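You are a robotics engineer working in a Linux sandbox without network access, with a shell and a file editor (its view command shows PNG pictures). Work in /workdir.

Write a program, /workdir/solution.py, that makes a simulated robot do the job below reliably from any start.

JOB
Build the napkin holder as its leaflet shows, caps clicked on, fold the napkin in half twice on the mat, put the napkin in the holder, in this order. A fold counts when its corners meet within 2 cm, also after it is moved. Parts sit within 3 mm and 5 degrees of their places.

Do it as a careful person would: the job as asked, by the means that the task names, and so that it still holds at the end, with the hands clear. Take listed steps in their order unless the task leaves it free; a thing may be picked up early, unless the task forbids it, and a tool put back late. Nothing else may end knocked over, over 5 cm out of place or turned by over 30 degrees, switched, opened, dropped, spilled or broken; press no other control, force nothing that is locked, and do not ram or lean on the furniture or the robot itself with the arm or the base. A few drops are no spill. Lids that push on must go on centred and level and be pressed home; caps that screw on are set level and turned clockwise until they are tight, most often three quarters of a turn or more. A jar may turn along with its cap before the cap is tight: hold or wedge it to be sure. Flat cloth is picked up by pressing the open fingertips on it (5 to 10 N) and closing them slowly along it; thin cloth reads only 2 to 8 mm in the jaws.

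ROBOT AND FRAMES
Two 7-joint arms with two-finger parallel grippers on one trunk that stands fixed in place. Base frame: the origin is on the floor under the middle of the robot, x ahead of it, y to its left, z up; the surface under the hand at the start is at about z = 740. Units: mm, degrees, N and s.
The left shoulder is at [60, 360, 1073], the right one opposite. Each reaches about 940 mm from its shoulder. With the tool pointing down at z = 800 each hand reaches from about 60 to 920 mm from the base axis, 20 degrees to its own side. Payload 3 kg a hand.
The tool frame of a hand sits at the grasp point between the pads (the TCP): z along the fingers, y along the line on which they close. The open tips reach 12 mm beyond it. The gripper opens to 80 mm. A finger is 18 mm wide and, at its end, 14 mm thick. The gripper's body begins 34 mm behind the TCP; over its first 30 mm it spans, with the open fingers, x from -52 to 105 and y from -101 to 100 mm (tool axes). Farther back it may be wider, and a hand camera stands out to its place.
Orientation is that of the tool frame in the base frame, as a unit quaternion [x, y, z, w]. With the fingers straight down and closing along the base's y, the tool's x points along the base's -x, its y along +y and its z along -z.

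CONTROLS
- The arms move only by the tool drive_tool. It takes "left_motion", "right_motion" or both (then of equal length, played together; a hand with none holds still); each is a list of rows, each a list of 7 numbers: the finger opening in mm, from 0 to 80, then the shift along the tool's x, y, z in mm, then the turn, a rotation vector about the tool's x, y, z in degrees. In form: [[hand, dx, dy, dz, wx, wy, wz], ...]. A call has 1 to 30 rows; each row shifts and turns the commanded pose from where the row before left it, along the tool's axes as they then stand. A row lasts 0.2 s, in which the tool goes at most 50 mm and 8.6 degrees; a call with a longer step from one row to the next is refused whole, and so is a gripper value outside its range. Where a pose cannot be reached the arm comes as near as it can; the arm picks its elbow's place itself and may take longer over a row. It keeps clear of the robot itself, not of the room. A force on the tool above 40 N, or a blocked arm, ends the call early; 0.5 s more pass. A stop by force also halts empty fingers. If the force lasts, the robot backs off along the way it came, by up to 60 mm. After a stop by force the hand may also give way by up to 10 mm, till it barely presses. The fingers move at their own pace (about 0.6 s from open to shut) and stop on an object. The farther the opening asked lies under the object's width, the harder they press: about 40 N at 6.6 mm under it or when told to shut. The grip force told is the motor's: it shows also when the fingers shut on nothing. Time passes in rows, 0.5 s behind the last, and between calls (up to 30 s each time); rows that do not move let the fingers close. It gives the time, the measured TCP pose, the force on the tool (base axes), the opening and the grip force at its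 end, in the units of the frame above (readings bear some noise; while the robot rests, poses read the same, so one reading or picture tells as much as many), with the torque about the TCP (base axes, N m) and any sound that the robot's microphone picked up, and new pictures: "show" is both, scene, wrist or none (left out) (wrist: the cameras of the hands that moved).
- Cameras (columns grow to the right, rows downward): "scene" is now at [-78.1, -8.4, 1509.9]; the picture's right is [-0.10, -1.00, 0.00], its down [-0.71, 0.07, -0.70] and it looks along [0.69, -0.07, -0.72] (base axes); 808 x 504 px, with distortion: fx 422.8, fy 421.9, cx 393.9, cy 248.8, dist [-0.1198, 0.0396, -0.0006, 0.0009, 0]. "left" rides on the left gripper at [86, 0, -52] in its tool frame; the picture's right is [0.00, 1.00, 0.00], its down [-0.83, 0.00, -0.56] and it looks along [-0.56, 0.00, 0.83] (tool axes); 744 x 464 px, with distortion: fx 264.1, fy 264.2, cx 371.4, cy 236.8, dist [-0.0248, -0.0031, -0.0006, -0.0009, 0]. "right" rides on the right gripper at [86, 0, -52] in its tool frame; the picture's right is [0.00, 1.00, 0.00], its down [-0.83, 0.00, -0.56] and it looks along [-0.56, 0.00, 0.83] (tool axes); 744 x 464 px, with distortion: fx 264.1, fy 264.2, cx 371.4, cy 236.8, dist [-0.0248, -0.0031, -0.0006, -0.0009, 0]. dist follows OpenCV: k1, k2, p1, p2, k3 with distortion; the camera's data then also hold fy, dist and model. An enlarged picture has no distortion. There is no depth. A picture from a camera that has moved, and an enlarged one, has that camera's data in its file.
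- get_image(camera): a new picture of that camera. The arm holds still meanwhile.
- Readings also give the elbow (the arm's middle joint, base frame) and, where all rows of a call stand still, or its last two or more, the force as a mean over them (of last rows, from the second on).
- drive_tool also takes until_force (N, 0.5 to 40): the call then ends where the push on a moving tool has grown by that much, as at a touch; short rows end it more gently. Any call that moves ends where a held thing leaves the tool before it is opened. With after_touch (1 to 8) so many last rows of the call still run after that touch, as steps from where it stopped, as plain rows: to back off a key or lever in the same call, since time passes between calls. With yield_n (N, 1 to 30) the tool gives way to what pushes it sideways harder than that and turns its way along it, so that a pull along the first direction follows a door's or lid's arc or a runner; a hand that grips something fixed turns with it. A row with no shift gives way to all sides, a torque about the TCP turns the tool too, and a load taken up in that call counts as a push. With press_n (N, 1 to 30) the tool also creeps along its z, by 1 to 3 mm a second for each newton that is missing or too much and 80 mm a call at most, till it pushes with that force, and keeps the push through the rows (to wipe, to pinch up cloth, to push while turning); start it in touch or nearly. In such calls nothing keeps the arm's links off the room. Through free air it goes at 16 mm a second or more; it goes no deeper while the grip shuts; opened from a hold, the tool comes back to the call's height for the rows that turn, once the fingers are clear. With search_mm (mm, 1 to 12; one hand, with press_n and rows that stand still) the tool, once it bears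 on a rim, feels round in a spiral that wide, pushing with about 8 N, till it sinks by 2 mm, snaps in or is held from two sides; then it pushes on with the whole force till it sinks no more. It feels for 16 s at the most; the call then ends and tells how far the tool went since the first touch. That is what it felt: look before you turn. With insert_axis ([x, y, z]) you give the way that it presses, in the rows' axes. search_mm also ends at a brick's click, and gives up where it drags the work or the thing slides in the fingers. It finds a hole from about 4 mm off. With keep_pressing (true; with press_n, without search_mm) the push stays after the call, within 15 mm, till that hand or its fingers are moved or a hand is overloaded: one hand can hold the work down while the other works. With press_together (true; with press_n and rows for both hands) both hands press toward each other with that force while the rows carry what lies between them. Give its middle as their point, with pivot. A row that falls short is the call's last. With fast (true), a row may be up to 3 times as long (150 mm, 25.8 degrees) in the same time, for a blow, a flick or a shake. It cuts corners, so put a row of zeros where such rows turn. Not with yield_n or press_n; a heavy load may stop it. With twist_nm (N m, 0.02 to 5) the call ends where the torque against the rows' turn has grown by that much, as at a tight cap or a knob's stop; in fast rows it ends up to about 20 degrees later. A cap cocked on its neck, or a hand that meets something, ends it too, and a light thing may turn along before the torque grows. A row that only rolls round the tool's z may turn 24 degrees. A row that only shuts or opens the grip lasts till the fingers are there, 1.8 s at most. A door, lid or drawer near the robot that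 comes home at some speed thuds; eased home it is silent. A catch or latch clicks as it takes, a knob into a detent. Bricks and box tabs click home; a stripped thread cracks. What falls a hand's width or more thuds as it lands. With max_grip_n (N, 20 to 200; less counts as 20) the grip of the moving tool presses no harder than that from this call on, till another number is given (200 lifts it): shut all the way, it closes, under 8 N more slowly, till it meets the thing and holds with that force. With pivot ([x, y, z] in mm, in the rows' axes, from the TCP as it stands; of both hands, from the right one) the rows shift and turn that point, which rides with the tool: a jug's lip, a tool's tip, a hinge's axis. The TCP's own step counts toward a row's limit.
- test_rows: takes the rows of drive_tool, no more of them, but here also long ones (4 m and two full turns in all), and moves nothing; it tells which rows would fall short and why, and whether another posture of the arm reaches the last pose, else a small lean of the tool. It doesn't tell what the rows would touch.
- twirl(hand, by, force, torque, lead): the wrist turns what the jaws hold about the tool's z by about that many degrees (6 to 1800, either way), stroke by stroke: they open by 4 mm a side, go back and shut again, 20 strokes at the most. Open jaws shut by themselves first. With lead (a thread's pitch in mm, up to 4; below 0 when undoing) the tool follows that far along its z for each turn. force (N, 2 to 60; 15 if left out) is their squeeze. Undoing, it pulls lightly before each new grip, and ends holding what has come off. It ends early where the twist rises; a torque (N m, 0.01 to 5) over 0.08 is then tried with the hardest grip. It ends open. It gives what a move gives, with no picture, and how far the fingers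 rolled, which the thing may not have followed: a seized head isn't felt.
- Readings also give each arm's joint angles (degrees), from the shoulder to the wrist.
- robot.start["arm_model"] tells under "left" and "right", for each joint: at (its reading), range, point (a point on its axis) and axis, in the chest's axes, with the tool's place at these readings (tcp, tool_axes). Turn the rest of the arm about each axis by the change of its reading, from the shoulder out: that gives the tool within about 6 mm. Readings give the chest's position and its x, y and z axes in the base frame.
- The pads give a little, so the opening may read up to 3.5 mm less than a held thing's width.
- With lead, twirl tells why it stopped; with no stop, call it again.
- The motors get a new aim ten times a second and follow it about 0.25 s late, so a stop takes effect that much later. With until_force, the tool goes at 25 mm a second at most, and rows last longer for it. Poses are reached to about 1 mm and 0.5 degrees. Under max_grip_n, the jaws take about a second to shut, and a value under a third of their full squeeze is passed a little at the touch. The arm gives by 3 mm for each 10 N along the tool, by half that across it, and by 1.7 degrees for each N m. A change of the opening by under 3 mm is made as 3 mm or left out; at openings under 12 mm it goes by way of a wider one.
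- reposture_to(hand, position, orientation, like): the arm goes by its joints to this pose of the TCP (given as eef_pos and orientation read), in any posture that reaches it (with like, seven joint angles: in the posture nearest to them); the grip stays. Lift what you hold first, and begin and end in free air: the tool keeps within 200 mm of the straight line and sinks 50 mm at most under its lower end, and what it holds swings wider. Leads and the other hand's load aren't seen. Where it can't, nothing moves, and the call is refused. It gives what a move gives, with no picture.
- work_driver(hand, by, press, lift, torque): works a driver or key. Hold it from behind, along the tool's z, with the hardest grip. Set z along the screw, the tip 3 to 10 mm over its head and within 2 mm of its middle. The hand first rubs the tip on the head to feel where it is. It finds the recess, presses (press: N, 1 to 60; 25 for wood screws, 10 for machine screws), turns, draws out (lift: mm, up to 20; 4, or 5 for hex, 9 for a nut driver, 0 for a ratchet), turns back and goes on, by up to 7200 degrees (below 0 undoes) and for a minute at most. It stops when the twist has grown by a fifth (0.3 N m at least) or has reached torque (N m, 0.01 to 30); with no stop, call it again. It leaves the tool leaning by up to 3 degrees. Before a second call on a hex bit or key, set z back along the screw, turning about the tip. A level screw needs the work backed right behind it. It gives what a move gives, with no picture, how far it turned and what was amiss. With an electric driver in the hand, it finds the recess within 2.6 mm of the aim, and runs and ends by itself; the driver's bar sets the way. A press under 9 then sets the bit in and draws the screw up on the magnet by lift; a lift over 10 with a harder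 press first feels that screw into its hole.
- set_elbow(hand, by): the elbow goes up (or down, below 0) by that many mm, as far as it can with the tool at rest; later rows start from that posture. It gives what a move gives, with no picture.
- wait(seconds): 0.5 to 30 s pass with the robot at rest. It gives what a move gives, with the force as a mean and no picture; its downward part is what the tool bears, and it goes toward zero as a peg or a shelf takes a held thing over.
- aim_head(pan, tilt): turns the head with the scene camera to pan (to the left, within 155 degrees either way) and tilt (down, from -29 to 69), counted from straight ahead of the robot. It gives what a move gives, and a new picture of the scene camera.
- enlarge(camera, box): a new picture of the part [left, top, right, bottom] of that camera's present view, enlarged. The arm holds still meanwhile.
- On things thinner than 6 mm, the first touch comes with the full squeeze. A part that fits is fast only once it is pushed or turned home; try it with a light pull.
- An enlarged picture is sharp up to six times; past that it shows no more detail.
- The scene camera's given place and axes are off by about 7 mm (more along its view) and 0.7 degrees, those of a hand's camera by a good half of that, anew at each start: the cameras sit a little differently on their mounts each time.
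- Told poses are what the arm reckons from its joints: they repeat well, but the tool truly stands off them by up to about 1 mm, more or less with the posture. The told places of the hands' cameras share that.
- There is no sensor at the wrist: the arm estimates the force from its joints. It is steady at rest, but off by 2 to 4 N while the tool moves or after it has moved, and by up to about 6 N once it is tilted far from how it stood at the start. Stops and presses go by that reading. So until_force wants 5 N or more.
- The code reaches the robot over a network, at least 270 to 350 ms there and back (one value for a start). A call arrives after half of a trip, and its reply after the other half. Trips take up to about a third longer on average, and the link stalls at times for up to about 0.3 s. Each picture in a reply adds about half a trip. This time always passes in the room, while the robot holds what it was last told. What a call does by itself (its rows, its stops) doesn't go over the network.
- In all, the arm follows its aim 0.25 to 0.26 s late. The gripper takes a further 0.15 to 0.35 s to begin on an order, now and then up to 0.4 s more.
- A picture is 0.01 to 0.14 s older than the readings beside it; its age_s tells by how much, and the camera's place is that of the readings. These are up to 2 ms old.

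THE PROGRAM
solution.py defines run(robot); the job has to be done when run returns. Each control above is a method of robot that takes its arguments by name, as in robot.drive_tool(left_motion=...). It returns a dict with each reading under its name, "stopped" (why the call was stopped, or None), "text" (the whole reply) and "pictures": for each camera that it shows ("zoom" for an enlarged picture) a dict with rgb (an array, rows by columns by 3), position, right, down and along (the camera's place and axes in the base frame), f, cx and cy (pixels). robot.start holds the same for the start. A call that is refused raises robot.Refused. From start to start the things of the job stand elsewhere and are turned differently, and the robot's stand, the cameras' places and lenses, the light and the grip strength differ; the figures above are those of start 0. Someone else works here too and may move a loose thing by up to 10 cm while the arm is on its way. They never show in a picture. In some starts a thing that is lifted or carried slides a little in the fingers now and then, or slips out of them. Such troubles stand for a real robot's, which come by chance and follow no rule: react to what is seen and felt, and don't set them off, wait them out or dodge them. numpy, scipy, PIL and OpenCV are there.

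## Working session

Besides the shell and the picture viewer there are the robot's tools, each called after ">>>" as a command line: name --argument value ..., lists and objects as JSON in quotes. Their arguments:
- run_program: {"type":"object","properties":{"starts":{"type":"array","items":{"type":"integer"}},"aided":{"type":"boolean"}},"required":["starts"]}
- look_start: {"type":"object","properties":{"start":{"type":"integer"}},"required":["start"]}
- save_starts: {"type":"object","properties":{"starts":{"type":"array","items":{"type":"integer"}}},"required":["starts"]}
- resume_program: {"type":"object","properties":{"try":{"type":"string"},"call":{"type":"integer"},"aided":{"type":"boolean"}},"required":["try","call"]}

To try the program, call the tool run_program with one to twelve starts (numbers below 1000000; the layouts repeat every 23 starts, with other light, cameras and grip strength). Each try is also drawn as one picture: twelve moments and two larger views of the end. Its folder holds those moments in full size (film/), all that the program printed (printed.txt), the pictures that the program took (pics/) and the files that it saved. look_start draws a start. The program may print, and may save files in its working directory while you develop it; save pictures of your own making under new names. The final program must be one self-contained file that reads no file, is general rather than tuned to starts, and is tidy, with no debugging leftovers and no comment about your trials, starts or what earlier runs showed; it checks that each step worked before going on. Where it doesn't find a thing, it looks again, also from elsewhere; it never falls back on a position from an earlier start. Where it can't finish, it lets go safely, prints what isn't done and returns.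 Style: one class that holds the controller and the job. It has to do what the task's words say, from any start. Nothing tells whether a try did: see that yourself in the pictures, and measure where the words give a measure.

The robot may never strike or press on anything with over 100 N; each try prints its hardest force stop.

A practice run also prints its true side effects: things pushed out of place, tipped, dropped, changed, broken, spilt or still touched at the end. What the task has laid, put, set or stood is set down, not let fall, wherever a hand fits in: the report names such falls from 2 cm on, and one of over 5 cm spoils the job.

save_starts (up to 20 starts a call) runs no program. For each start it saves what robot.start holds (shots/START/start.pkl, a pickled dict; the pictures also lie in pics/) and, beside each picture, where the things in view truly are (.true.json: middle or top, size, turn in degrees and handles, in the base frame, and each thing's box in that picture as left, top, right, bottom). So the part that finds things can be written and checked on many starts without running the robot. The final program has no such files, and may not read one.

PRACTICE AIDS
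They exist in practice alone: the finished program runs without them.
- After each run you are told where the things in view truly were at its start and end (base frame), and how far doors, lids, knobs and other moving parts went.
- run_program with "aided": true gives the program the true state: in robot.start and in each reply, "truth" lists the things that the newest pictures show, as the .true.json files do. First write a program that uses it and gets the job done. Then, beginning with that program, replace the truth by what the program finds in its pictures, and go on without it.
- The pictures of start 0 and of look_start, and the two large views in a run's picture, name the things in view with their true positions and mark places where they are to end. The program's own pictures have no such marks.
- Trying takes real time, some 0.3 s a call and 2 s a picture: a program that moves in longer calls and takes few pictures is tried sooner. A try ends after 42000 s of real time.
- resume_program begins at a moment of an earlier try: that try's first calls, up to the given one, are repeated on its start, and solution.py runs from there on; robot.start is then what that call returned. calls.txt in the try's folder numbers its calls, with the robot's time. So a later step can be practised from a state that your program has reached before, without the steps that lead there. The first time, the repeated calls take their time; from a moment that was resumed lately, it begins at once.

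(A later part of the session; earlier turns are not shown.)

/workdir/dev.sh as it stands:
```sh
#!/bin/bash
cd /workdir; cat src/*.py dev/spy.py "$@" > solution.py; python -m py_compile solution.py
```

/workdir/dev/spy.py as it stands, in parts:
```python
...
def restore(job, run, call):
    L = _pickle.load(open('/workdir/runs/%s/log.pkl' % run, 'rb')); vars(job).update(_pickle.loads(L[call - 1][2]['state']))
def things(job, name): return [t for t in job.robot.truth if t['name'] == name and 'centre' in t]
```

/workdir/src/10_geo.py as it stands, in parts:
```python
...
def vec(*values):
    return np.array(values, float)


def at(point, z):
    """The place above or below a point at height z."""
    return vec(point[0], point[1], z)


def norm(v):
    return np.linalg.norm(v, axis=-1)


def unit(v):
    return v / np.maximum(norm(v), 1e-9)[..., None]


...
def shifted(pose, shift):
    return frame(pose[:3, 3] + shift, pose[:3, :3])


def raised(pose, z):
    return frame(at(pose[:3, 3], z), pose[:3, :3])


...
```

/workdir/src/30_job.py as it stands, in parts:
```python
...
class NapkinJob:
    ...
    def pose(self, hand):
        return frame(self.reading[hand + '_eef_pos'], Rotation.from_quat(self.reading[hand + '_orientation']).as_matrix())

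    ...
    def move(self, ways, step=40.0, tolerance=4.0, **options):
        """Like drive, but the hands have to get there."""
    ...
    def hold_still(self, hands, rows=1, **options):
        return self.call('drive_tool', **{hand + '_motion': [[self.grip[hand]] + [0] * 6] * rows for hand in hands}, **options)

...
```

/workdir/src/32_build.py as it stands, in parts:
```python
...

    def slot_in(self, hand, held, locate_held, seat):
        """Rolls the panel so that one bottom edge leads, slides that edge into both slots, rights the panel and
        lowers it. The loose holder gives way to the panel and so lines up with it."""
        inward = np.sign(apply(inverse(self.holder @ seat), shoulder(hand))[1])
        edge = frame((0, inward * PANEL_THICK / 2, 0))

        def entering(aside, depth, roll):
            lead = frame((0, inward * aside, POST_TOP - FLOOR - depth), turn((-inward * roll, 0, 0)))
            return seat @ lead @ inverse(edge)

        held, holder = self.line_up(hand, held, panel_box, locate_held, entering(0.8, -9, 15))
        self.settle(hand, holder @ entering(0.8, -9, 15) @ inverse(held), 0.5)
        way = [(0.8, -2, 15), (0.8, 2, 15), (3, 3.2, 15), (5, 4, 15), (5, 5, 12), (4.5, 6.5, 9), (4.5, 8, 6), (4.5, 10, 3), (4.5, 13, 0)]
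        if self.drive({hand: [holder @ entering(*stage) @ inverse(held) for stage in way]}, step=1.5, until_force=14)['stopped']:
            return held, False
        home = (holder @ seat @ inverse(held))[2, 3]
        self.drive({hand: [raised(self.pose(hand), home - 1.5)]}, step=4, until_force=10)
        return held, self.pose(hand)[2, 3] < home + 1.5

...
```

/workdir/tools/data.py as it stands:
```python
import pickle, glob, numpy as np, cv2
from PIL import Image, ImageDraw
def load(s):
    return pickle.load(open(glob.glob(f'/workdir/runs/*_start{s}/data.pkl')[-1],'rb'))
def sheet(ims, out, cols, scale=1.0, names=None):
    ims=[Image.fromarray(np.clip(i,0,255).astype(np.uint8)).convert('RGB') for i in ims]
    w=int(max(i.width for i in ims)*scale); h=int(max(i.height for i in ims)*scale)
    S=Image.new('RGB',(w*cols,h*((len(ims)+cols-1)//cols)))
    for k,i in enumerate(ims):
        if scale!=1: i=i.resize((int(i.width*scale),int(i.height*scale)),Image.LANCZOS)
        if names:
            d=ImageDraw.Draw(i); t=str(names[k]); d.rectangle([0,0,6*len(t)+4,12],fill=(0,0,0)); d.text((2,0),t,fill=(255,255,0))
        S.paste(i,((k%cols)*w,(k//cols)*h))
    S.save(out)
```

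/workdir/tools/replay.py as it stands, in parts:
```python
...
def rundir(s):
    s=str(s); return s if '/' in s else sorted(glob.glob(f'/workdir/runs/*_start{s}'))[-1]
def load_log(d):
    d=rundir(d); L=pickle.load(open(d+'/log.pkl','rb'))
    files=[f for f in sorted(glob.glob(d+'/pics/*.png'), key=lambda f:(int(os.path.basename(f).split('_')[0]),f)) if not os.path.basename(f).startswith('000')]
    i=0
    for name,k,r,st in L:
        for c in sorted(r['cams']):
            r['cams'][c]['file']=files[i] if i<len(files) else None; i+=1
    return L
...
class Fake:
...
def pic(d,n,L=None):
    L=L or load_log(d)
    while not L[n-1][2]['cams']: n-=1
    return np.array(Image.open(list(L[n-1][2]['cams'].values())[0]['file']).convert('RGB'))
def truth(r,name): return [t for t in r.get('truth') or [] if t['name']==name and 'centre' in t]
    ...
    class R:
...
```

>>> run_program --starts '[58]' --aided true

```text
start 58: the program ran to its end; ended at 246 s after 116 calls; force stops 0; side effects: holder front is still touched; picture: runs/021_start58/film.png
truly, at the start (base frame, mm): holder middle [615.0, -285.0, 768.0], turned 86.0 degrees; snowflake panel middle [530.0, -481.0, 764.0], turned -18.0 degrees; lettered panel middle [519.0, -516.0, 764.0], turned -18.0 degrees; snowflake panel middle [509.0, -550.0, 764.0], turned -18.0 degrees; lettered panel middle [498.0, -584.0, 764.0], turned -18.0 degrees; snow cap middle [782.0, -181.0, 750.0], turned -86.0 degrees; snow cap middle [780.0, -228.0, 750.0], turned -61.0 degrees; snow cap middle [799.0, -310.0, 750.0], turned -96.0 degrees; snow cap middle [798.0, -431.0, 750.0], turned 54.0 degrees; napkin middle [750.0, 99.0, 741.0], its own corners [[564.0, 245.0, 741.0], [601.0,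 -86.0, 741.0], [935.0, -42.0, 741.0], [899.0, 275.0, 741.0]], 98% lying open; mat top [710.0, 60.0, 740.0], turned 90.0 degrees; holder top [615.0, -285.0, 748.0], turned -94.0 degrees; panel rest middle [514.0, -533.0, 748.0], turned -108.0 degrees; long snowflake arm middle [585.0, -672.0, 746.0], turned -3.0 degrees; long snowflake arm middle [585.0, -738.0, 746.0], turned 1.0 degrees; long snowflake arm middle [735.0, -672.0, 746.0], turned 3.0 degrees
truly, at the end (base frame, mm): holder middle [594.0, -281.0, 768.0], turned 88.0 degrees; snowflake panel middle [530.0, -482.0, 764.0], turned -18.0 degrees; lettered panel middle [484.0, -278.0, 837.0], turned 88.0 degrees; snowflake panel middle [508.0, -550.0, 764.0], turned -18.0 degrees; lettered panel middle [497.0, -585.0, 764.0], turned -18.0 degrees; snow cap middle [782.0, -181.0, 750.0], turned -86.0 degrees; snow cap middle [780.0, -228.0, 750.0], turned -61.0 degrees; snow cap middle [799.0, -310.0, 750.0], turned -96.0 degrees; napkin middle [750.0, 99.0, 741.0], its own corners [[564.0, 245.0, 741.0], [601.0, -86.0, 741.0], [935.0, -42.0, 741.0], [899.0, 275.0, 741.0]], 98% lying open; mat top [710.0, 60.0, 740.0], turned 90.0 degrees; holder top [594.0, -281.0, 748.0], turned -92.0 degrees; panel rest middle [514.0, -533.0, 748.0], turned -108.0 degrees; star ornament pack middle [550.0, 560.0, 778.0], turned -90.0 degrees; long snowflake arm middle [585.0, -672.0, 746.0], turned -3.0 degrees; snowflake ornament pack middle [650.0, 560.0, 778.0], turned -84.0 degrees
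28 (0, 0, 0) True z 780.3 F [-1.3, 2.1, 3.9] [748.0, 787.0] [614.0, -285.0] 86.0
35 (0, 1.2, 0) True z 780.1 F [-0.6, 0.7, 4.2] [748.0, 787.0] [611.0, -285.0] 86.0
42 (0, -1.2, 0) True z 779.9 F [-0.4, 0.9, 1.1] [748.0, 787.0] [611.0, -284.0] 86.0
50 (0, 0, 0.6) True z 779.6 F [-1.2, 1.7, 2.7] [748.0, 787.0] [608.0, -284.0] 87.0
63 (0, 0, -0.6) True z 779.7 F [-0.4, 0.6, 2.3] [748.0, 787.0] [606.0, -284.0] 87.0
73 (0, 2, 0) True z 779.8 F [0.3, 1.4, 0.9] [748.0, 787.0] [603.0, -284.0] 87.0
80 (0, -2, 0) True z 779.6 F [-1.2, 0.5, 3.5] [748.0, 787.0] [603.0, -284.0] 87.0
87 (0.8, 0, 0) True z 779.7 F [0.2, 0.7, 3.8] [748.0, 787.0] [601.0, -283.0] 87.0
94 (-0.8, 0, 0) True z 779.5 F [-0.8, 1.5, 3.5] [748.0, 787.0] [599.0, -284.0] 87.0
101 (0, 0, 1) True z 779.7 F [-0.8, 1.2, 3.9] [748.0, 787.0] [597.0, -282.0] 88.0
108 (1.5, 0, 0) True z 779.9 F [-1.5, 2.3, 4.4] [748.0, 788.0] [596.0, -279.0] 88.0
115 (-1.5, 0, 0) True z 779.6 F [-0.4, 1.0, 4.4] [748.0, 787.0] [594.0, -281.0] 88.0

calls 116 time 246
```

```bash
cd /workdir && python - <<'EOF'
p='/workdir/src/32_build.py'; s=open(p).read()
s=s.replace(", seat, error=np.eye(4)):",", seat):").replace("seat @ error @ lead","seat @ lead").replace("        self.dev = hand, held, seat, locate_held\n","")
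open(p,'w').write(s)
EOF
cat > tools/sum.py <<'EOF'
"""Short account of runs: troubles, stops, sounds, weak tracks."""
import sys, re
from replay import rundir
for s in sys.argv[1:]:
    L=open(rundir(s)+'/spy.txt').read().split('\n'); print('==',s,rundir(s)[-16:])
    for l in L:
        m=re.search(r'sup (\d\.\d+)',l)
        if 'TROUBLE' in l or 'NOTE' in l or ('STOP' in l and 'snap' not in l) or ('HEARD' in l and 'snap' not in l) or (m and float(m.group(1))<0.8):
            print('  ',l.replace('; the commanded pose is now the measured one','').replace('stopped in ','')[:230])
EOF
./dev.sh
```

```text
(no output)
```

>>> run_program --starts '[59,60,61,62]' --aided true

```text
start 59: the program ran to its end; ended at 375 s after 171 calls; force stops 0; side effects: none; picture: runs/022_start59/film.png
truly, at the start (base frame, mm): holder middle [584.0, -102.0, 768.0], turned 94.0 degrees; snowflake panel middle [618.0, -285.0, 764.0], turned -1.0 degrees; lettered panel middle [617.0, -321.0, 764.0], turned -1.0 degrees; snowflake panel middle [617.0, -357.0, 764.0], turned -1.0 degrees; lettered panel middle [616.0, -393.0, 764.0], turned -1.0 degrees; snow cap middle [786.0, -246.0, 750.0], turned 57.0 degrees; snow cap middle [756.0, -46.0, 750.0], turned -103.0 degrees; snow cap middle [773.0, -318.0, 750.0], turned -164.0 degrees; snow cap middle [794.0, -92.0, 750.0], turned -114.0 degrees; napkin middle [742.0, 317.0, 741.0], its own corners [[548.0, 453.0, 741.0], [605.0, 124.0, 741.0], [935.0, 188.0, 741.0], [880.0, 503.0, 741.0]], 98% lying open; mat top [710.0, 260.0, 740.0], turned 90.0 degrees; holder top [584.0, -102.0, 748.0], turned -86.0 degrees; panel rest middle [617.0, -339.0, 748.0], turned -91.0 degrees; long snowflake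 arm middle [585.0, -472.0, 746.0], turned -3.0 degrees; long snowflake arm middle [735.0, -472.0, 746.0], turned 3.0 degrees; napkin holder leaflet middle [944.0, -165.0, 873.0], turned -90.0 degrees
truly, at the end (base frame, mm): holder middle [577.0, -110.0, 768.0], turned 94.0 degrees; snowflake panel middle [570.0, 0.0, 768.0], turned 4.0 degrees; lettered panel middle [467.0, -119.0, 768.0], turned 94.0 degrees; snowflake panel middle [585.0, -220.0, 768.0], turned 4.0 degrees; lettered panel middle [687.0, -101.0, 768.0], turned 94.0 degrees; snow cap middle [695.0, -211.0, 798.0], turned 57.0 degrees; snow cap middle [476.0, -228.0, 798.0], turned 67.0 degrees; snow cap middle [459.0, -8.0, 798.0], turned -118.0 degrees; snow cap middle [679.0, 8.0, 798.0], turned -160.0 degrees; napkin middle [742.0, 317.0, 741.0], its own corners [[548.0, 453.0, 741.0], [605.0, 124.0, 741.0], [935.0, 188.0, 741.0], [880.0, 503.0, 741.0]], 98% lying open; mat top [710.0, 260.0, 740.0], turned 90.0 degrees; holder top [577.0, -110.0, 748.0], turned -86.0 degrees; star ornament pack middle [550.0, 760.0, 778.0], turned -90.0 degrees; long snowflake arm middle [585.0, -604.0, 746.0], turned -2.0 degrees; long snowflake arm middle [585.0, -538.0, 746.0], turned 1.0 degrees; long snowflake arm middle [585.0, -670.0, 746.0], turned 3.0 degrees
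the jaws missed the part
calls 171 time 375

start 60: the program ran to its end; ended at 411 s after 191 calls; force stops 0; side effects: none; picture: runs/022_start60/film.png
truly, at the start (base frame, mm): holder middle [559.0, -83.0, 768.0], turned -89.0 degrees; snowflake panel middle [642.0, -272.0, 764.0], turned -12.0 degrees; lettered panel middle [635.0, -308.0, 764.0], turned -12.0 degrees; snowflake panel middle [627.0, -343.0, 764.0], turned -12.0 degrees; lettered panel middle [620.0, -378.0, 764.0], turned -12.0 degrees; snow cap middle [728.0, -24.0, 750.0], turned -96.0 degrees; snow cap middle [792.0, -44.0, 750.0], turned 73.0 degrees; snow cap middle [817.0, -157.0, 750.0], turned -86.0 degrees; snow cap middle [784.0, -285.0, 750.0], turned -114.0 degrees; napkin middle [763.0, 320.0, 741.0], its own corners [[564.0, 448.0, 741.0], [633.0, 122.0, 741.0], [961.0, 199.0, 741.0], [894.0, 510.0, 741.0]], 98% lying open; mat top [710.0, 260.0, 740.0], turned 90.0 degrees; holder top [559.0, -83.0, 748.0], turned 91.0 degrees; panel rest middle [631.0, -325.0, 748.0], turned -102.0 degrees; long snowflake arm middle [585.0, -472.0, 746.0], turned -3.0 degrees
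truly, at the end (base frame, mm): holder middle [558.0, -91.0, 768.0], turned -86.0 degrees; snowflake panel middle [552.0, 19.0, 768.0], turned 4.0 degrees; lettered panel middle [669.0, -84.0, 768.0], turned 93.0 degrees; snowflake panel middle [564.0, -201.0, 768.0], turned 3.0 degrees; lettered panel middle [448.0, -99.0, 768.0], turned 94.0 degrees; snow cap middle [455.0, -208.0, 798.0], turned -66.0 degrees; snow cap middle [572.0, -132.0, 758.0], turned 108.0 degrees; snow cap middle [675.0, -194.0, 798.0], turned -87.0 degrees; snow cap middle [442.0, 12.0, 798.0], turned -64.0 degrees; napkin middle [763.0, 320.0, 741.0], its own corners [[564.0, 448.0, 741.0], [633.0, 122.0, 741.0], [961.0, 199.0, 741.0], [894.0, 510.0, 741.0]], 98% lying open; mat top [710.0, 260.0, 740.0], turned 90.0 degrees; holder top [558.0, -91.0, 748.0], turned 94.0 degrees; star ornament pack middle [550.0, 760.0, 778.0], turned -90.0 degrees; long snowflake arm middle [585.0, -604.0, 746.0], turned -2.0 degrees; long snowflake arm middle [585.0, -538.0, 746.0], turned 1.0 degrees; long snowflake arm middle [585.0, -670.0, 746.0], turned 3.0 degrees
the cap doesn't click on
the cap isn't where it was
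the cap isn't where it was
Not finished: the cap isn't where it was
calls 191 time 410

start 61: the program ran to its end; ended at 353 s after 161 calls; force stops 0; side effects: none; picture: runs/022_start61/film.png
truly, at the start (base frame, mm): holder middle [563.0, 23.0, 768.0], turned -88.0 degrees; snowflake panel middle [621.0, -145.0, 764.0], turned 1.0 degrees; lettered panel middle [622.0, -181.0, 764.0], turned 1.0 degrees; snowflake panel middle [622.0, -217.0, 764.0], turned 1.0 degrees; lettered panel middle [623.0, -253.0, 764.0], turned 1.0 degrees; snow cap middle [749.0, 15.0, 750.0], turned -96.0 degrees; snow cap middle [811.0, 28.0, 750.0], turned -123.0 degrees; snow cap middle [764.0, -142.0, 750.0], turned -39.0 degrees; snow cap middle [761.0, -87.0, 750.0], turned -137.0 degrees; napkin middle [671.0, 390.0, 741.0], its own corners [[451.0, 476.0, 741.0], [582.0, 170.0, 741.0], [889.0, 309.0, 741.0], [762.0, 601.0, 741.0]], 98% lying open; mat top [710.0, 360.0, 740.0], turned 90.0 degrees; holder top [563.0, 23.0, 748.0], turned 92.0 degrees; panel rest middle [622.0, -199.0, 748.0], turned -89.0 degrees; long snowflake arm middle [585.0, -372.0, 746.0], turned -3.0 degrees; napkin holder leaflet middle [945.0, -56.0, 873.0], turned -89.0 degrees; long snowflake arm middle [735.0, -372.0, 746.0], turned 3.0 degrees
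truly, at the end (base frame, mm): holder middle [563.0, 24.0, 768.0], turned -88.0 degrees; snowflake panel middle [559.0, 134.0, 768.0], turned 2.0 degrees; lettered panel middle [672.0, 28.0, 768.0], turned 92.0 degrees; snowflake panel middle [567.0, -86.0, 768.0], turned 2.0 degrees; lettered panel middle [453.0, 20.0, 768.0], turned 92.0 degrees; snow cap middle [669.0, 138.0, 798.0], turned -118.0 degrees; snow cap middle [449.0, 130.0, 798.0], turned 27.0 degrees; snow cap middle [677.0, -82.0, 798.0], turned -142.0 degrees; snow cap middle [457.0, -90.0, 798.0], turned -136.0 degrees; napkin middle [671.0, 390.0, 741.0], its own corners [[451.0, 476.0, 741.0], [582.0, 170.0, 741.0], [889.0, 309.0, 741.0], [762.0, 601.0, 741.0]], 98% lying open; mat top [710.0, 360.0, 740.0], turned 90.0 degrees; holder top [563.0, 24.0, 748.0], turned 92.0 degrees; long snowflake arm middle [585.0, -570.0, 746.0], turned 3.0 degrees; long snowflake arm middle [585.0, -504.0, 746.0], turned -2.0 degrees; long snowflake arm middle [585.0, -438.0, 746.0], turned 1.0 degrees; star ornament pack middle [550.0, 860.0, 778.0], turned -90.0 degrees
a move was stopped: stopped in row 5 (right hand): the held thing left the tool; the commanded pose is now the measured one
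calls 161 time 353

start 62: the program ran to its end; ended at 270 s after 141 calls; force stops 0; side effects: none; picture: runs/022_start62/film.png
truly, at the start (base frame, mm): holder middle [540.0, -81.0, 768.0], turned 171.0 degrees; snowflake panel middle [627.0, -296.0, 764.0], turned 10.0 degrees; lettered panel middle [633.0, -331.0, 764.0], turned 10.0 degrees; snowflake panel middle [640.0, -367.0, 764.0], turned 10.0 degrees; lettered panel middle [646.0, -402.0, 764.0], turned 10.0 degrees; snow cap middle [715.0, -80.0, 750.0], turned -77.0 degrees; snow cap middle [758.0, -163.0, 750.0], turned 77.0 degrees; snow cap middle [793.0, -223.0, 750.0], turned 113.0 degrees; snow cap middle [794.0, -319.0, 750.0], turned -55.0 degrees; napkin middle [746.0, 309.0, 741.0], its own corners [[571.0, 468.0, 741.0], [585.0, 135.0, 741.0], [920.0, 155.0, 741.0], [907.0, 474.0, 741.0]], 97% lying open; mat top [710.0, 260.0, 740.0], turned 90.0 degrees; holder top [540.0, -81.0, 748.0], turned -9.0 degrees; panel rest middle [637.0, -349.0, 748.0], turned -80.0 degrees; long snowflake arm middle [585.0, -472.0, 746.0], turned -3.0 degrees; napkin holder leaflet middle [943.0, -137.0, 873.0], turned -90.0 degrees
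truly, at the end (base frame, mm): holder middle [537.0, -82.0, 768.0], turned 172.0 degrees; snowflake panel middle [429.0, -66.0, 768.0], turned 82.0 degrees; lettered panel middle [523.0, -191.0, 768.0], turned -8.0 degrees; snowflake panel middle [646.0, -97.0, 768.0], turned 82.0 degrees; lettered panel middle [553.0, 28.0, 768.0], turned -8.0 degrees; snow cap middle [715.0, -80.0, 750.0], turned -77.0 degrees; snow cap middle [758.0, -163.0, 750.0], turned 77.0 degrees; snow cap middle [793.0, -223.0, 750.0], turned 113.0 degrees; snow cap middle [794.0, -319.0, 750.0], turned -55.0 degrees; napkin middle [746.0, 309.0, 741.0], its own corners [[571.0, 468.0, 741.0], [585.0, 135.0, 741.0], [920.0, 155.0, 741.0], [907.0, 474.0, 741.0]], 97% lying open; mat top [710.0, 260.0, 740.0], turned 90.0 degrees; holder top [537.0, -82.0, 748.0], turned -8.0 degrees; star ornament pack middle [550.0, 760.0, 778.0], turned -90.0 degrees; long snowflake arm middle [585.0, -604.0, 746.0], turned -2.0 degrees; long snowflake arm middle [585.0, -538.0, 746.0], turned 1.0 degrees; long snowflake arm middle [585.0, -670.0, 746.0], turned 3.0 degrees
the white panel has shifted in the fingers
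the white panel has shifted in the fingers
the white panel has shifted in the fingers
Not finished: the white panel has shifted in the fingers
calls 141 time 270
```

```bash
cd /workdir/tools; python sum.py 59 60 61 62
```

```text
== 59 runs/022_start59
   #77    track track_holder sup 0.65 step [-0.72  0.33 -0.06 -0.01  0.01 -0.15]
   #84    track track_holder sup 0.55 step [ 1.79 -1.47 -0.12 -0.02  0.02  0.92]
   #137    TROUBLE the jaws missed the part
== 60 runs/022_start60
   #154 fit_cap>press_home press_n=28 search_mm=4 r [664.5, 25.5, 802.7] w20.8 F[0, -1, 0] STOP row 15 (right hand): it sank and bears again, or is held from two sides
   #176    TROUBLE the cap doesn't click on
   #182 pick>travel  r [780.4, -466.7, 833.2] w33.8 F[2, -2, -1] HEARD thud
   #183    TROUBLE the cap isn't where it was
   #190    TROUBLE the cap isn't where it was
== 61 runs/022_start61
   #55 pick>rise  r [603.4, -216.8, 840.3] w0.0 F[1, 0, -1] STOP row 5 (right hand): the held thing left the tool
   #55    TROUBLE a move was stopped: row 5 (right hand): the held thing left the tool
== 62 runs/022_start62
   #29 fit_panel>slot_in until_force=10 r [504.9, -188.9, 780.3] w6.0 F[-1, 1, 3] STOP row 8 (right hand): the force on the tool changed by as much as was asked; the commanded pose now lies on the row's line, as far along as the tool
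   #46 fit_panel>slot_in until_force=10 r [537.4, 28.4, 779.9] w6.0 F[-1, 2, 2] STOP row 8 (right hand): the force on the tool changed by as much as was asked; the commanded pose now lies on the row's line, as far along as the tool g
   #63 fit_panel>slot_in until_force=10 r [426.6, -86.8, 780.6] w6.0 F[-2, 2, 2] STOP row 7 (right hand): the force on the tool changed by as much as was asked; the commanded pose now lies on the row's line, as far along as the tool 
   #81 fit_panel>slot_in until_force=10 r [641.0, -115.3, 796.1] w6.0 F[-1, 1, 2] STOP row 6 (right hand): the force on the tool changed by as much as was asked; the commanded pose now lies on the row's line, as far along as the tool
   #84    track locate_held sup 0.72 step [ 0.89  0.27  0.   -0.   -0.02 -0.35]
   #84    TROUBLE the white panel has shifted in the fingers
   #106    track locate_held sup 0.66 step [ 0.38  0.4  -0.03  0.09 -0.01 -0.08]
   #106    TROUBLE the white panel has shifted in the fingers
   #116 park>travel  r [380.0, -600.4, 1080.1] w80.1 F[-1, 2, 0] HEARD thud
   #140    track locate_held sup 0.35 step [ 0.86 -0.04 -0.02  0.03 -0.03 -0.27]
   #140    TROUBLE the white panel has shifted in the fingers
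```

```bash
cd /workdir/tools; cat > hist.py <<'EOF'
"""hist.py start first last: calls with the true pose of the part nearest the working hand."""
from replay import *
from scipy.spatial.transform import Rotation
s,a,b=sys.argv[1],int(sys.argv[2]),int(sys.argv[3]); L=load_log(s); last={}
for n,(name,k,r,st) in enumerate(L,1):
    last.update(r)
    if not a<=n<=b: continue
    hs=[h for h in ('left','right') if h+'_motion' in k]
    if not hs: continue
    h=hs[-1]; p=np.array(last[h+'_eef_pos']); R=Rotation.from_quat(last[h+'_orientation']).as_matrix()
    T=[t for t in r.get('truth') or [] if 'centre' in t and ('cap' in t['name'] or t['name'].endswith(' panel'))]
    o=''
    if T:
        t=min(T,key=lambda t:np.linalg.norm(t['centre']-p)); d=R.T@(t['centre']-p)
        if np.linalg.norm(d)<150: o='%s %s in hand %s tilt %s'%(t['name'][:6],np.array(t['centre']).astype(int).tolist(),d.round(1).tolist(),t['tilt'])
    H=truth(r,'holder')
    print(n,[x for x in st if x not in('drive','move','hold_still')][-1],h[0],p.round(1).tolist(),'lean %.0f'%np.degrees(np.arccos(-R[2,2].clip(-1,1))),'w',last[h+'_width'],'F',np.round(last[h+'_contact_force']).astype(int).tolist(),o,H and [int(x) for x in H[0]['centre'][:2]],r.get('heard') or '','STOP' if r.get('stopped') else '')
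EOF
python hist.py 59 131 137; echo; python hist.py 60 144 162; echo; python hist.py 61 52 56; echo; python hist.py 62 72 83
```

```text
132 travel r [755.7, -44.6, 835.8] lean 12 w 32.9 F [0, 1, 1] snow c [756, -46, 750] in hand [17.3, -1.3, 84.0] tilt 0 [584, -105]  
134 pick r [755.0, -44.8, 821.3] lean 12 w 32.9 F [0, -1, 1] snow c [756, -46, 750] in hand [13.5, -1.2, 70.0] tilt 0 [584, -105]  
135 pick r [755.7, -44.7, 756.8] lean 12 w 32.9 F [0, 0, 3] snow c [802, -13, 750] in hand [-43.9, 31.6, 16.3] tilt 0 [584, -105]  
136 set_grip r [755.8, -44.7, 757.1] lean 12 w 0.0 F [0, 0, 3] snow c [802, -13, 750] in hand [-43.7, 31.6, 16.6] tilt 0 [584, -105]  
137 set_grip r [755.8, -44.7, 757.1] lean 12 w 34.0 F [0, 0, 3] snow c [802, -13, 750] in hand [-43.7, 31.6, 16.6] tilt 0 [584, -105]  

144 travel r [662.4, 26.8, 852.2] lean 22 w 20.8 F [0, 1, -1] snow c [664, 28, 844] in hand [1.3, 0.2, 8.3] tilt 1 [557, -85]  
146 travel r [663.9, 25.7, 821.1] lean 22 w 20.8 F [1, -2, 0] snow c [666, 27, 813] in hand [0.7, 0.1, 8.4] tilt 0 [557, -85]  
148 settle r [665.5, 26.4, 820.9] lean 22 w 20.8 F [1, 0, -1] snow c [667, 28, 813] in hand [1.0, 0.7, 8.1] tilt 0 [557, -85]  
149 settle r [665.5, 26.5, 820.8] lean 22 w 20.8 F [1, 0, -1] snow c [667, 28, 813] in hand [1.0, 0.6, 8.0] tilt 0 [557, -85]  
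150 settle r [664.2, 26.8, 821.1] lean 22 w 20.8 F [2, 0, -1] snow c [666, 28, 813] in hand [1.0, 0.1, 8.3] tilt 0 [557, -85]  
151 settle r [665.6, 26.5, 821.0] lean 22 w 20.8 F [0, 0, -2] snow c [667, 28, 813] in hand [1.1, 0.6, 8.2] tilt 0 [557, -85]  
152 settle r [664.4, 26.9, 820.0] lean 22 w 20.8 F [0, 0, -2] snow c [666, 28, 812] in hand [1.2, 0.2, 8.1] tilt 0 [557, -85]  
153 settle r [665.5, 26.7, 820.8] lean 21 w 20.8 F [0, -1, -1] snow c [667, 28, 813] in hand [1.0, 0.4, 8.0] tilt 0 [557, -85]  
154 press_home r [664.5, 25.5, 802.7] lean 23 w 20.8 F [0, -1, 0] snow c [666, 27, 801] in hand [-1.2, 0.5, 2.4] tilt 15 [557, -86]  STOP
155 rise r [665.8, 25.6, 849.6] lean 23 w 20.8 F [1, 1, -1] snow c [668, 27, 848] in hand [-1.8, 0.1, 2.5] tilt 15 [557, -86]  
156 travel r [664.8, 26.5, 851.3] lean 22 w 20.8 F [4, -1, -3] snow c [667, 28, 850] in hand [-2.0, 0.2, 2.2] tilt 16 [557, -86]  
158 travel r [664.0, 25.1, 821.4] lean 22 w 20.8 F [1, 1, -3] snow c [666, 26, 820] in hand [-1.5, -0.2, 2.1] tilt 16 [557, -86]  
160 press_home r [664.6, 24.3, 802.4] lean 22 w 20.8 F [3, 2, 6] snow c [666, 26, 801] in hand [-1.4, 0.8, 2.1] tilt 15 [558, -89]  
161 rise r [663.4, 23.6, 846.1] lean 21 w 20.8 F [-1, 0, -2] snow c [665, 25, 845] in hand [-1.5, 0.4, 1.8] tilt 15 [557, -90]  
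162 rise r [664.8, 25.1, 850.0] lean 21 w 20.8 F [-1, 2, 0] snow c [666, 26, 849] in hand [-1.0, 0.2, 1.5] tilt 15 [557, -90]  

52 pick r [603.0, -216.9, 822.1] lean 0 w 17.0 F [1, 0, -1] snowfl [622, -217, 764] in hand [-18.7, 0.1, 58.2] tilt 0 [560, 23]  
53 pick r [603.8, -217.2, 775.5] lean 0 w 17.0 F [1, 0, -1] snowfl [622, -217, 764] in hand [-18.2, -0.2, 11.5] tilt 0 [560, 23]  
54 set_grip r [603.8, -217.2, 775.7] lean 0 w 6.1 F [1, 0, -1] snowfl [622, -217, 764] in hand [-18.2, -0.2, 11.7] tilt 0 [560, 23]  
55 rise r [603.4, -216.8, 840.3] lean 0 w 0.0 F [1, 0, -1] snowfl [620, -215, 764] in hand [-16.5, 1.2, 76.3] tilt 8 [560, 23]  STOP
56 rise r [603.2, -216.3, 900.1] lean 0 w 0.0 F [0, 0, -1] snowfl [620, -215, 764] in hand [-16.3, 0.4, 136.2] tilt 8 [560, 23]  

72 set_grip r [620.9, -370.0, 775.9] lean 0 w 6.0 F [-2, 2, 3] snowfl [640, -367, 764] in hand [-19.4, -0.4, 11.8] tilt 0 [539, -83]  
73 rise r [620.3, -370.3, 849.3] lean 0 w 6.0 F [-2, 2, 0] snowfl [639, -368, 837] in hand [-18.9, -1.0, 12.2] tilt 0 [539, -83]  
74 travel r [642.3, -114.4, 859.3] lean 15 w 6.0 F [-2, 5, 1] snowfl [648, -97, 848] in hand [-18.0, -0.3, 11.7] tilt 15 [539, -83]  
76 travel r [635.6, -115.0, 828.8] lean 15 w 6.0 F [-3, 2, 2] snowfl [642, -97, 817] in hand [-18.6, -1.2, 12.5] tilt 15 [539, -83]  
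78 settle r [637.1, -114.0, 828.2] lean 14 w 6.0 F [-2, 3, 2] snowfl [643, -96, 816] in hand [-18.6, -0.7, 12.7] tilt 14 [539, -83]  
79 settle r [636.6, -115.2, 827.8] lean 15 w 6.0 F [-1, 2, 2] snowfl [643, -97, 816] in hand [-18.9, -1.0, 12.4] tilt 15 [539, -83]  
80 slot_in r [640.9, -114.8, 807.1] lean 0 w 6.0 F [-2, 1, 4] snowfl [644, -95, 797] in hand [-20.0, -1.1, 10.2] tilt 6 [537, -82]  
81 slot_in r [641.0, -115.3, 796.1] lean 0 w 6.0 F [-1, 1, 2] snowfl [644, -94, 788] in hand [-21.5, -0.9, 8.1] tilt 12 [538, -82]  STOP
82 rise r [640.8, -115.5, 849.4] lean 0 w 6.0 F [-2, 2, -1] snowfl [644, -95, 842] in hand [-20.7, -1.1, 7.4] tilt 12 [537, -82]  
83 travel r [637.1, -113.5, 859.5] lean 15 w 6.0 F [-2, 3, 1] snowfl [642, -93, 852] in hand [-21.0, -0.6, 7.8] tilt 19 [537, -82]  
```

```bash
cd /workdir/tools; grep -E '^#(75|77) ' ../runs/022_start62/spy.txt; grep -E '^#(145|147) ' ../runs/022_start60/spy.txt; grep locate_held ../runs/022_start6[01]/spy.txt | cut -d' ' -f7- | head -16; python -c "
from replay import *
ims=[pic(62,77)[:,220:520],pic(60,147)[:,220:520],pic(60,159)[:,220:520],pic(59,77)[:,:]]
sheet([np.hstack(ims)],'../v/a.png',1,0.95)
"
```

```text
#75 slot_in>line_up camera=right
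#75    track locate_held sup 1.00 step [-0.16  1.06  0.01  0.    0.03 -0.19]
#75    track track_holder sup 0.90 step [-5.93 -2.99 -0.19  0.01  0.02  1.49]
#77 slot_in>line_up camera=right
#77    track locate_held sup 1.00 step [ 0.32 -0.32  0.    0.04  0.06 -0.  ]
#77    track track_holder sup 0.86 step [ 1.1   1.01 -0.25  0.02  0.03 -0.52]
#145 fit_cap>line_up camera=right
#145    track track_holder sup 0.93 step [ 0.18 -2.26 -0.58  0.09  0.12 -0.21]
#147 fit_cap>line_up camera=right
#147    track track_holder sup 0.85 step [-0.05 -0.84 -0.63  0.07  0.11  0.26]
sup 0.92 step [-0.6  -0.65 -0.16 -0.24  0.03  0.09]
sup 0.87 step [-0.15  0.   -0.18 -0.21  0.06 -0.12]
sup 0.89 step [-0.43 -0.26 -0.01 -0.02  0.05 -0.16]
sup 0.89 step [ 0.46 -0.06 -0.11 -0.12 -0.    0.24]
sup 0.92 step [ 0.06 -0.59 -0.15 -0.03  0.1  -0.01]
sup 0.97 step [-0.01  0.44 -0.16  0.01  0.07  0.03]
sup 0.95 step [-0.08 -0.62 -0.18  0.01 -0.11  0.2 ]
sup 1.00 step [ 0.34  0.04 -0.16 -0.02 -0.14 -0.05]
sup 1.00 step [ 0.14 -0.18  0.04 -0.04  0.06  0.16]
sup 0.88 step [-0.4  -0.95 -0.   -0.18 -0.03 -0.  ]
sup 0.94 step [-0.72  0.05 -0.15 -0.2   0.03  0.62]
sup 0.90 step [-0.   -0.35 -0.09 -0.09  0.19 -0.43]
sup 0.97 step [-0.28  0.29 -0.1   0.13  0.1   0.37]
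sup 1.00 step [ 0.04  0.15 -0.15  0.03 -0.01 -0.06]
sup 0.97 step [-0.34  0.77 -0.11  0.09  0.44 -0.34]
sup 0.89 step [-0.05  0.22 -0.11 -0.01  0.02 -0.19]
```

View /workdir/v/a.png

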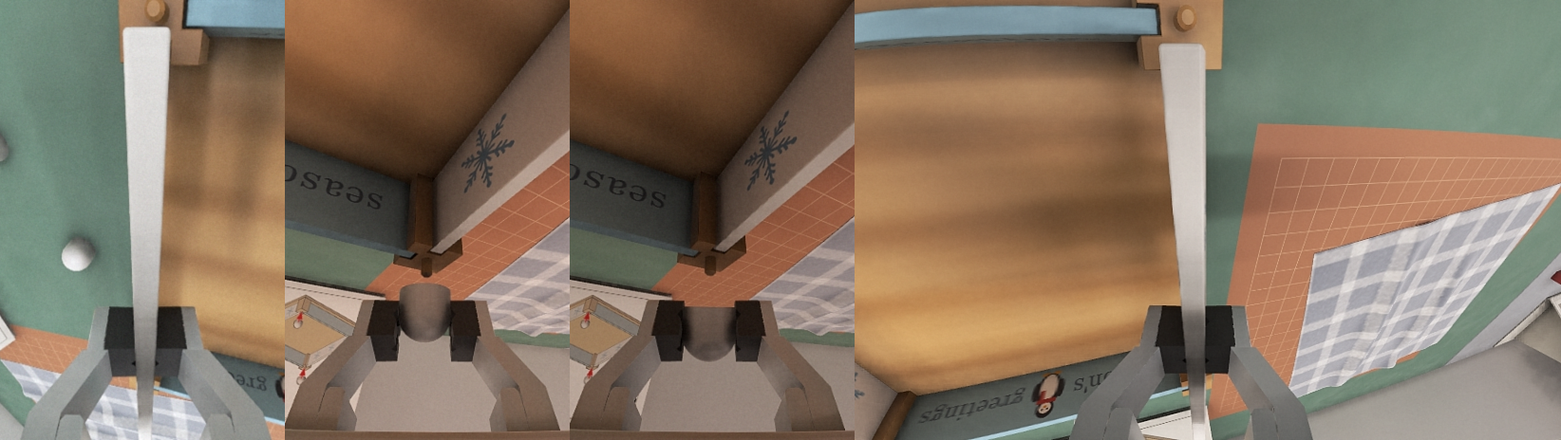

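```bash
cd /workdir && cat > dev/m2.py <<'EOF'
def main(job):
    restore(job, '022_start60', 147); hand = 'right'
    P0 = job.pose(hand); fwd = unit(at(-P0[:3, 0], 0)); side = np.cross([0, 0, 1], fwd)
    for e in [(0, 0), (-2, 0), (-4, 0), (2, 0), (4, 0), (0, 3), (0, -3), (-1, 0)]:
        H0 = vec(*things(job, 'holder')[0]['centre'])
        job.move({hand: [shifted(P0, fwd * e[0] + side * e[1])]}, step=10)
        a = job.pose(hand); t0 = job.reading['time']
        r = job.hold_still([hand], 15, press_n=8, search_mm=5, insert_axis=(-a[2, :3]).tolist())
        b = job.pose(hand); c = min(things(job, 'snow cap'), key=lambda t: norm(t['centre'] - b[:3, 3])); H = vec(*things(job, 'holder')[0]['centre'])
        d = b[:3, 3] - P0[:3, 3]
        print(len(_LOG), e, 'end %.1f %.1f z %.1f' % (d @ fwd, d @ side, b[2, 3]), 'dt %.0f' % (r['time'] - t0), [l.split(': ')[1] for l in r['text'].split('\n') if 'went' in l], c['centre'], c['tilt'], 'H', (H - H0)[:2], str(r['stopped'])[31:60], r.get('heard'))
        job.move({hand: [raised(b, 821)]}, step=5)
        P0 = shifted(P0, H - H0)
EOF
./dev.sh dev/m2.py; sed -n 145,150p runs/022_start60/calls.txt | cut -c1-150
```

```text
145 287.6 s get_image
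146 289.6 s drive_tool
147 290.0 s get_image
148 291.4 s drive_tool
149 292.5 s drive_tool
150 293.5 s drive_tool
```

>>> resume_program --try "022_start60" --call 148 --aided true

```text
start 60: the program ran to its end; ended at 464 s after 31 calls; force stops 0; side effects: holder cap is still touched; picture: runs/023_start60/film.png
truly, at the start (base frame, mm): holder middle [559.0, -83.0, 768.0], turned -89.0 degrees; snowflake panel middle [642.0, -272.0, 764.0], turned -12.0 degrees; lettered panel middle [635.0, -308.0, 764.0], turned -12.0 degrees; snowflake panel middle [627.0, -343.0, 764.0], turned -12.0 degrees; lettered panel middle [620.0, -378.0, 764.0], turned -12.0 degrees; snow cap middle [728.0, -24.0, 750.0], turned -96.0 degrees; snow cap middle [792.0, -44.0, 750.0], turned 73.0 degrees; snow cap middle [817.0, -157.0, 750.0], turned -86.0 degrees; snow cap middle [784.0, -285.0, 750.0], turned -114.0 degrees; napkin middle [763.0, 320.0, 741.0], its own corners [[564.0, 448.0, 741.0], [633.0, 122.0, 741.0], [961.0, 199.0, 741.0], [894.0, 510.0, 741.0]], 98% lying open; mat top [710.0, 260.0, 740.0], turned 90.0 degrees; holder top [559.0, -83.0, 748.0], turned 91.0 degrees; panel rest middle [631.0, -325.0, 748.0], turned -102.0 degrees; long snowflake arm middle [585.0, -472.0, 746.0], turned -3.0 degrees
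truly, at the end (base frame, mm): holder middle [500.0, -118.0, 768.0], turned -83.0 degrees; snowflake panel middle [487.0, -8.0, 768.0], turned 7.0 degrees; lettered panel middle [609.0, -104.0, 768.0], turned 97.0 degrees; snowflake panel middle [512.0, -228.0, 768.0], turned 7.0 degrees; lettered panel middle [390.0, -132.0, 768.0], turned 97.0 degrees; snow cap middle [403.0, -240.0, 798.0], turned -63.0 degrees; snow cap middle [622.0, 5.0, 815.0], turned 56.0 degrees; snow cap middle [622.0, -214.0, 798.0], turned -84.0 degrees; snow cap middle [378.0, -22.0, 798.0], turned -60.0 degrees; napkin middle [763.0, 320.0, 741.0], its own corners [[564.0, 448.0, 741.0], [633.0, 122.0, 741.0], [961.0, 199.0, 741.0], [894.0, 510.0, 741.0]], 98% lying open; mat top [710.0, 260.0, 740.0], turned 90.0 degrees; holder top [500.0, -118.0, 748.0], turned 97.0 degrees; panel rest middle [631.0, -326.0, 748.0], turned -102.0 degrees; napkin holder leaflet middle [949.0, -134.0, 873.0], turned -90.0 degrees; star ornament pack middle [550.0, 760.0, 778.0], turned -90.0 degrees; snowflake ornament pack middle [650.0, 760.0, 778.0], turned -84.0 degrees
2 (0, 0) end 4.9 -4.7 z 809.2 dt 18 ['[6.0, -2.0, -4.8]'] [675.0, 27.0, 802.0] 31 H [4. 0.]  None
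6 (-2, 0) end 0.8 -5.4 z 808.5 dt 18 ['[4.1, -4.2, -4.1]'] [676.0, 24.0, 802.0] 29 H [-4. -5.]  None
10 (-4, 0) end -7.6 3.4 z 808.3 dt 18 ['[-5.5, 0.5, -4.6]'] [660.0, 23.0, 802.0] 34 H [-10.  -4.]  None
14 (2, 0) end 0.0 5.6 z 808.4 dt 18 ['[-5.1, 3.2, -0.3]'] [656.0, 25.0, 802.0] 32 H [-4.  1.]  None
18 (4, 0) end -1.4 1.2 z 801.2 dt 18 ['[-5.7, -1.4, -7.1]'] [653.0, 21.0, 795.0] 33 H [-12.  -9.]  None
22 (0, 3) end 3.6 8.3 z 804.2 dt 18 ['[0.0, 5.3, -4.3]'] [642.0, 21.0, 798.0] 29 H [-6.  1.]  None
26 (0, -3) end 5.0 -0.9 z 768.5 dt 14 ['[2.7, 4.0, -39.6]'] [641.0, 15.0, 762.0] 34 H [-11.  -5.]  it sank and bears again, or  None
29 (-1, 0) end -4.5 -0.8 z 802.8 dt 18 ['[-4.2, -3.2, -2.8]'] [622.0, 5.0, 797.0] 33 H [-9. -6.]  None
calls 31 time 464
```

```bash
cd /workdir/tools; cat > caps.py <<'EOF'
from replay import *
from scipy.spatial.transform import Rotation
for s in sys.argv[1:]:
    L=load_log(s); last={}
    for n,(name,k,r,st) in enumerate(L,1):
        if k.get('press_n') and 'fit_cap' in st:
            h='left' if 'left_motion' in k else 'right'; R=Rotation.from_quat(last[h+'_orientation']).as_matrix(); d=np.array(r[h+'_eef_pos'])-last[h+'_eef_pos']
            x=R[:,0]*(1,1,0); x/=np.linalg.norm(x); H=truth(r,'holder'); H0=truth(last,'holder')
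            c=min(truth(r,'snow cap'),key=lambda t:np.linalg.norm(np.array(t['centre'])-r[h+'_eef_pos']))
            print(s[-7:],n,h[0],'lean %.0f'%np.degrees(np.arcsin(R[2,0])*-1),'moved x %.1f y %.1f z->%.1f'%(d@x,d@R[:,1],r[h+'_eef_pos'][2]),[l.split(': ')[1] for l in r['text'].split('\n') if 'went' in l],'dt %.1f'%(r['time']-last['time']),'H',H and H0 and (np.array(H[0]['centre'])-H0[0]['centre'])[:2],'cap',c['centre'][2],c['tilt'],r.get('heard'),'grip',r[h+'_finger_force'])
        last.update(r)
EOF
python caps.py 59 /workdir/runs/022_start60 61 | head -13; ls ../runs/015_start21/pics/*zoom.png | tr '\n' ' '
```

```text
59 109 r lean 0 moved x 0.0 y -0.1 z->804.2 ['[-0.2, -0.5, -7.0]'] dt 4.0 H [0. 0.] cap 798.0 0 snap grip 41.3
59 126 r lean -0 moved x -0.8 y -0.2 z->803.1 ['[0.6, -0.1, -7.0]'] dt 3.2 H [1. 0.] cap 798.0 0 snap grip 40.6
59 151 r lean -22 moved x -0.5 y 3.2 z->805.4 ['[-4.2, -1.1, -0.9]'] dt 17.2 H [-3. -2.] cap 798.0 0 snap grip 41.0
59 168 r lean -22 moved x 3.6 y -1.7 z->805.9 ['[-3.7, -3.2, -0.9]'] dt 13.4 H [-4. -3.] cap 798.0 0 snap grip 40.9
start60 99 r lean 0 moved x -0.8 y -0.6 z->800.4 ['[0.2, 0.0, -10.4]'] dt 3.5 H [0. 1.] cap 798.0 0 snap grip 20.3
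start60 114 r lean -0 moved x 0.2 y 0.1 z->803.0 ['[-0.1, 0.1, -2.3]'] dt 4.3 H [0. 0.] cap 798.0 0 snap grip 20.0
start60 133 r lean 11 moved x -0.9 y -0.3 z->802.1 ['[0.2, 0.2, -9.3]'] dt 3.5 H [1. 0.] cap 798.0 0 snap grip 20.3
start60 154 r lean 21 moved x 1.5 y -0.6 z->802.7 ['[-1.4, -1.4, -11.1]'] dt 5.5 H [ 0. -1.] cap 801.0 15 None grip 19.6
start60 160 r lean 22 moved x -0.1 y -1.0 z->802.4 ['[-0.3, -1.1, -4.0]'] dt 18.9 H [ 1. -3.] cap 801.0 15 None grip 20.4
start60 167 r lean 22 moved x -0.8 y 1.6 z->802.6 ['[-0.4, 1.1, -0.1]'] dt 19.2 H [2. 0.] cap 801.0 14 None grip 20.2
start60 174 r lean 22 moved x -0.4 y 0.8 z->802.8 ['[-0.4, 0.1, 0.0]'] dt 19.0 H [1. 0.] cap 801.0 14 None grip 20.3
61 110 r lean 0 moved x -1.3 y -0.2 z->802.6 ['[0.5, 0.0, -8.2]'] dt 3.4 H [1. 0.] cap 798.0 0 snap grip 32.1
61 125 r lean 0 moved x 0.3 y 0.1 z->802.8 ['[-0.5, -0.2, -8.2]'] dt 4.4 H [0. 0.] cap 798.0 0 snap grip 32.2
../runs/015_start21/pics/009_zoom.png ../runs/015_start21/pics/013_zoom.png ../runs/015_start21/pics/015_zoom.png ../runs/015_start21/pics/026_zoom.png ../runs/015_start21/pics/029_zoom.png ../runs/015_start21/pics/032_zoom.png ../runs/015_start21/pics/043_zoom.png ../runs/015_start21/pics/047_zoom.png ../runs/015_start21/pics/050_zoom.png ../runs/015_start21/pics/061_zoom.png ../runs/015_start21/pics/065_zoom.png ../runs/015_start21/pics/068_zoom.png 
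```

```bash
cd /workdir/tools; python hist.py 59 140 151 | cut -c1-170; python hist.py 59 158 168 | cut -c1-170; grep -E '^#(14[6-9]|16[3-7]) +track' ../runs/022_start59/spy.txt; python -c "
from replay import *
L=load_log(59)
ns=[n for n in range(140,169) if L[n-1][0]=='get_image' and 'line_up' in L[n-1][3]]
sheet([pic(59,n,L) for n in ns[1::2]],'../v/a.png',2,0.9,ns[1::2])
"
```

```text
141 travel r [793.9, -90.8, 834.4] lean 22 w 34.0 F [2, -1, 0] snow c [794, -92, 750] in hand [-31.2, 1.3, 78.4] tilt 0 [584, -105]  
143 pick r [792.7, -90.3, 822.4] lean 22 w 34.0 F [1, 0, 1] snow c [794, -92, 750] in hand [-25.5, 1.5, 67.8] tilt 0 [584, -105]  
144 pick r [793.3, -91.4, 757.7] lean 22 w 34.0 F [0, 2, 0] snow c [794, -92, 750] in hand [-2.1, 0.4, 7.5] tilt 0 [584, -105]  
145 set_grip r [793.2, -91.3, 757.4] lean 22 w 20.5 F [1, 2, 1] snow c [794, -92, 750] in hand [-1.9, 0.5, 7.2] tilt 0 [584, -105]  
146 rise r [792.9, -91.2, 849.8] lean 22 w 20.5 F [0, 1, -2] snow c [794, -92, 843] in hand [-1.4, 0.5, 6.8] tilt 0 [584, -105]  
147 travel r [685.8, 13.0, 851.1] lean 22 w 20.5 F [0, -2, -1] snow c [686, 12, 844] in hand [-1.8, 0.3, 6.9] tilt 0 [584, -105]  
149 travel r [684.7, 13.7, 820.4] lean 22 w 20.5 F [0, -1, -1] snow c [685, 12, 813] in hand [-1.3, 0.6, 7.5] tilt 0 [584, -105]  
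151 press_home r [681.6, 12.5, 805.4] lean 22 w 20.5 F [0, -1, 2] snow c [682, 11, 798] in hand [-1.4, 0.4, 7.4] tilt 0 [581, -107] snap STOP
159 pick r [801.4, -13.0, 822.5] lean 22 w 35.6 F [1, 1, 0] snow c [802, -13, 750] in hand [-26.4, 0.1, 67.5] tilt 0 [581, -107]  
160 pick r [802.2, -12.9, 757.6] lean 22 w 35.6 F [1, 1, 3] snow c [802, -13, 750] in hand [-3.0, 0.0, 7.0] tilt 0 [581, -107]  
161 set_grip r [802.3, -13.0, 757.7] lean 22 w 20.8 F [1, 1, 3] snow c [802, -14, 750] in hand [-3.4, 0.9, 6.9] tilt 0 [581, -107]  
162 rise r [802.2, -12.6, 849.8] lean 22 w 20.8 F [1, 1, -2] snow c [802, -14, 842] in hand [-3.4, 1.3, 7.0] tilt 0 [581, -107]  
163 travel r [477.3, -219.9, 899.1] lean 22 w 20.8 F [2, 0, 0] snow c [477, -221, 891] in hand [-2.5, -1.0, 7.7] tilt 0 [581, -107]  
164 travel r [477.9, -220.0, 849.6] lean 22 w 20.8 F [0, 1, 3] snow c [478, -221, 842] in hand [-2.7, -1.0, 7.1] tilt 0 [581, -107]  
166 travel r [479.1, -224.2, 819.7] lean 22 w 20.8 F [-1, -1, 1] snow c [479, -225, 812] in hand [-2.6, -0.8, 7.3] tilt 0 [581, -107]  
168 press_home r [476.1, -226.7, 805.9] lean 22 w 20.5 F [-2, -1, 2] snow c [476, -228, 798] in hand [-2.5, -1.2, 7.5] tilt 0 [577, -110] snap STOP
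#148    track track_holder sup 0.94 step [-0.49  0.18 -0.44  0.17  0.11  0.32]
#165    track track_holder sup 0.95 step [-2.01  0.71 -0.46  0.    0.06  0.6 ]
#167    track track_holder sup 0.95 step [-0.18  0.14 -0.23 -0.08 -0.   -0.04]
```

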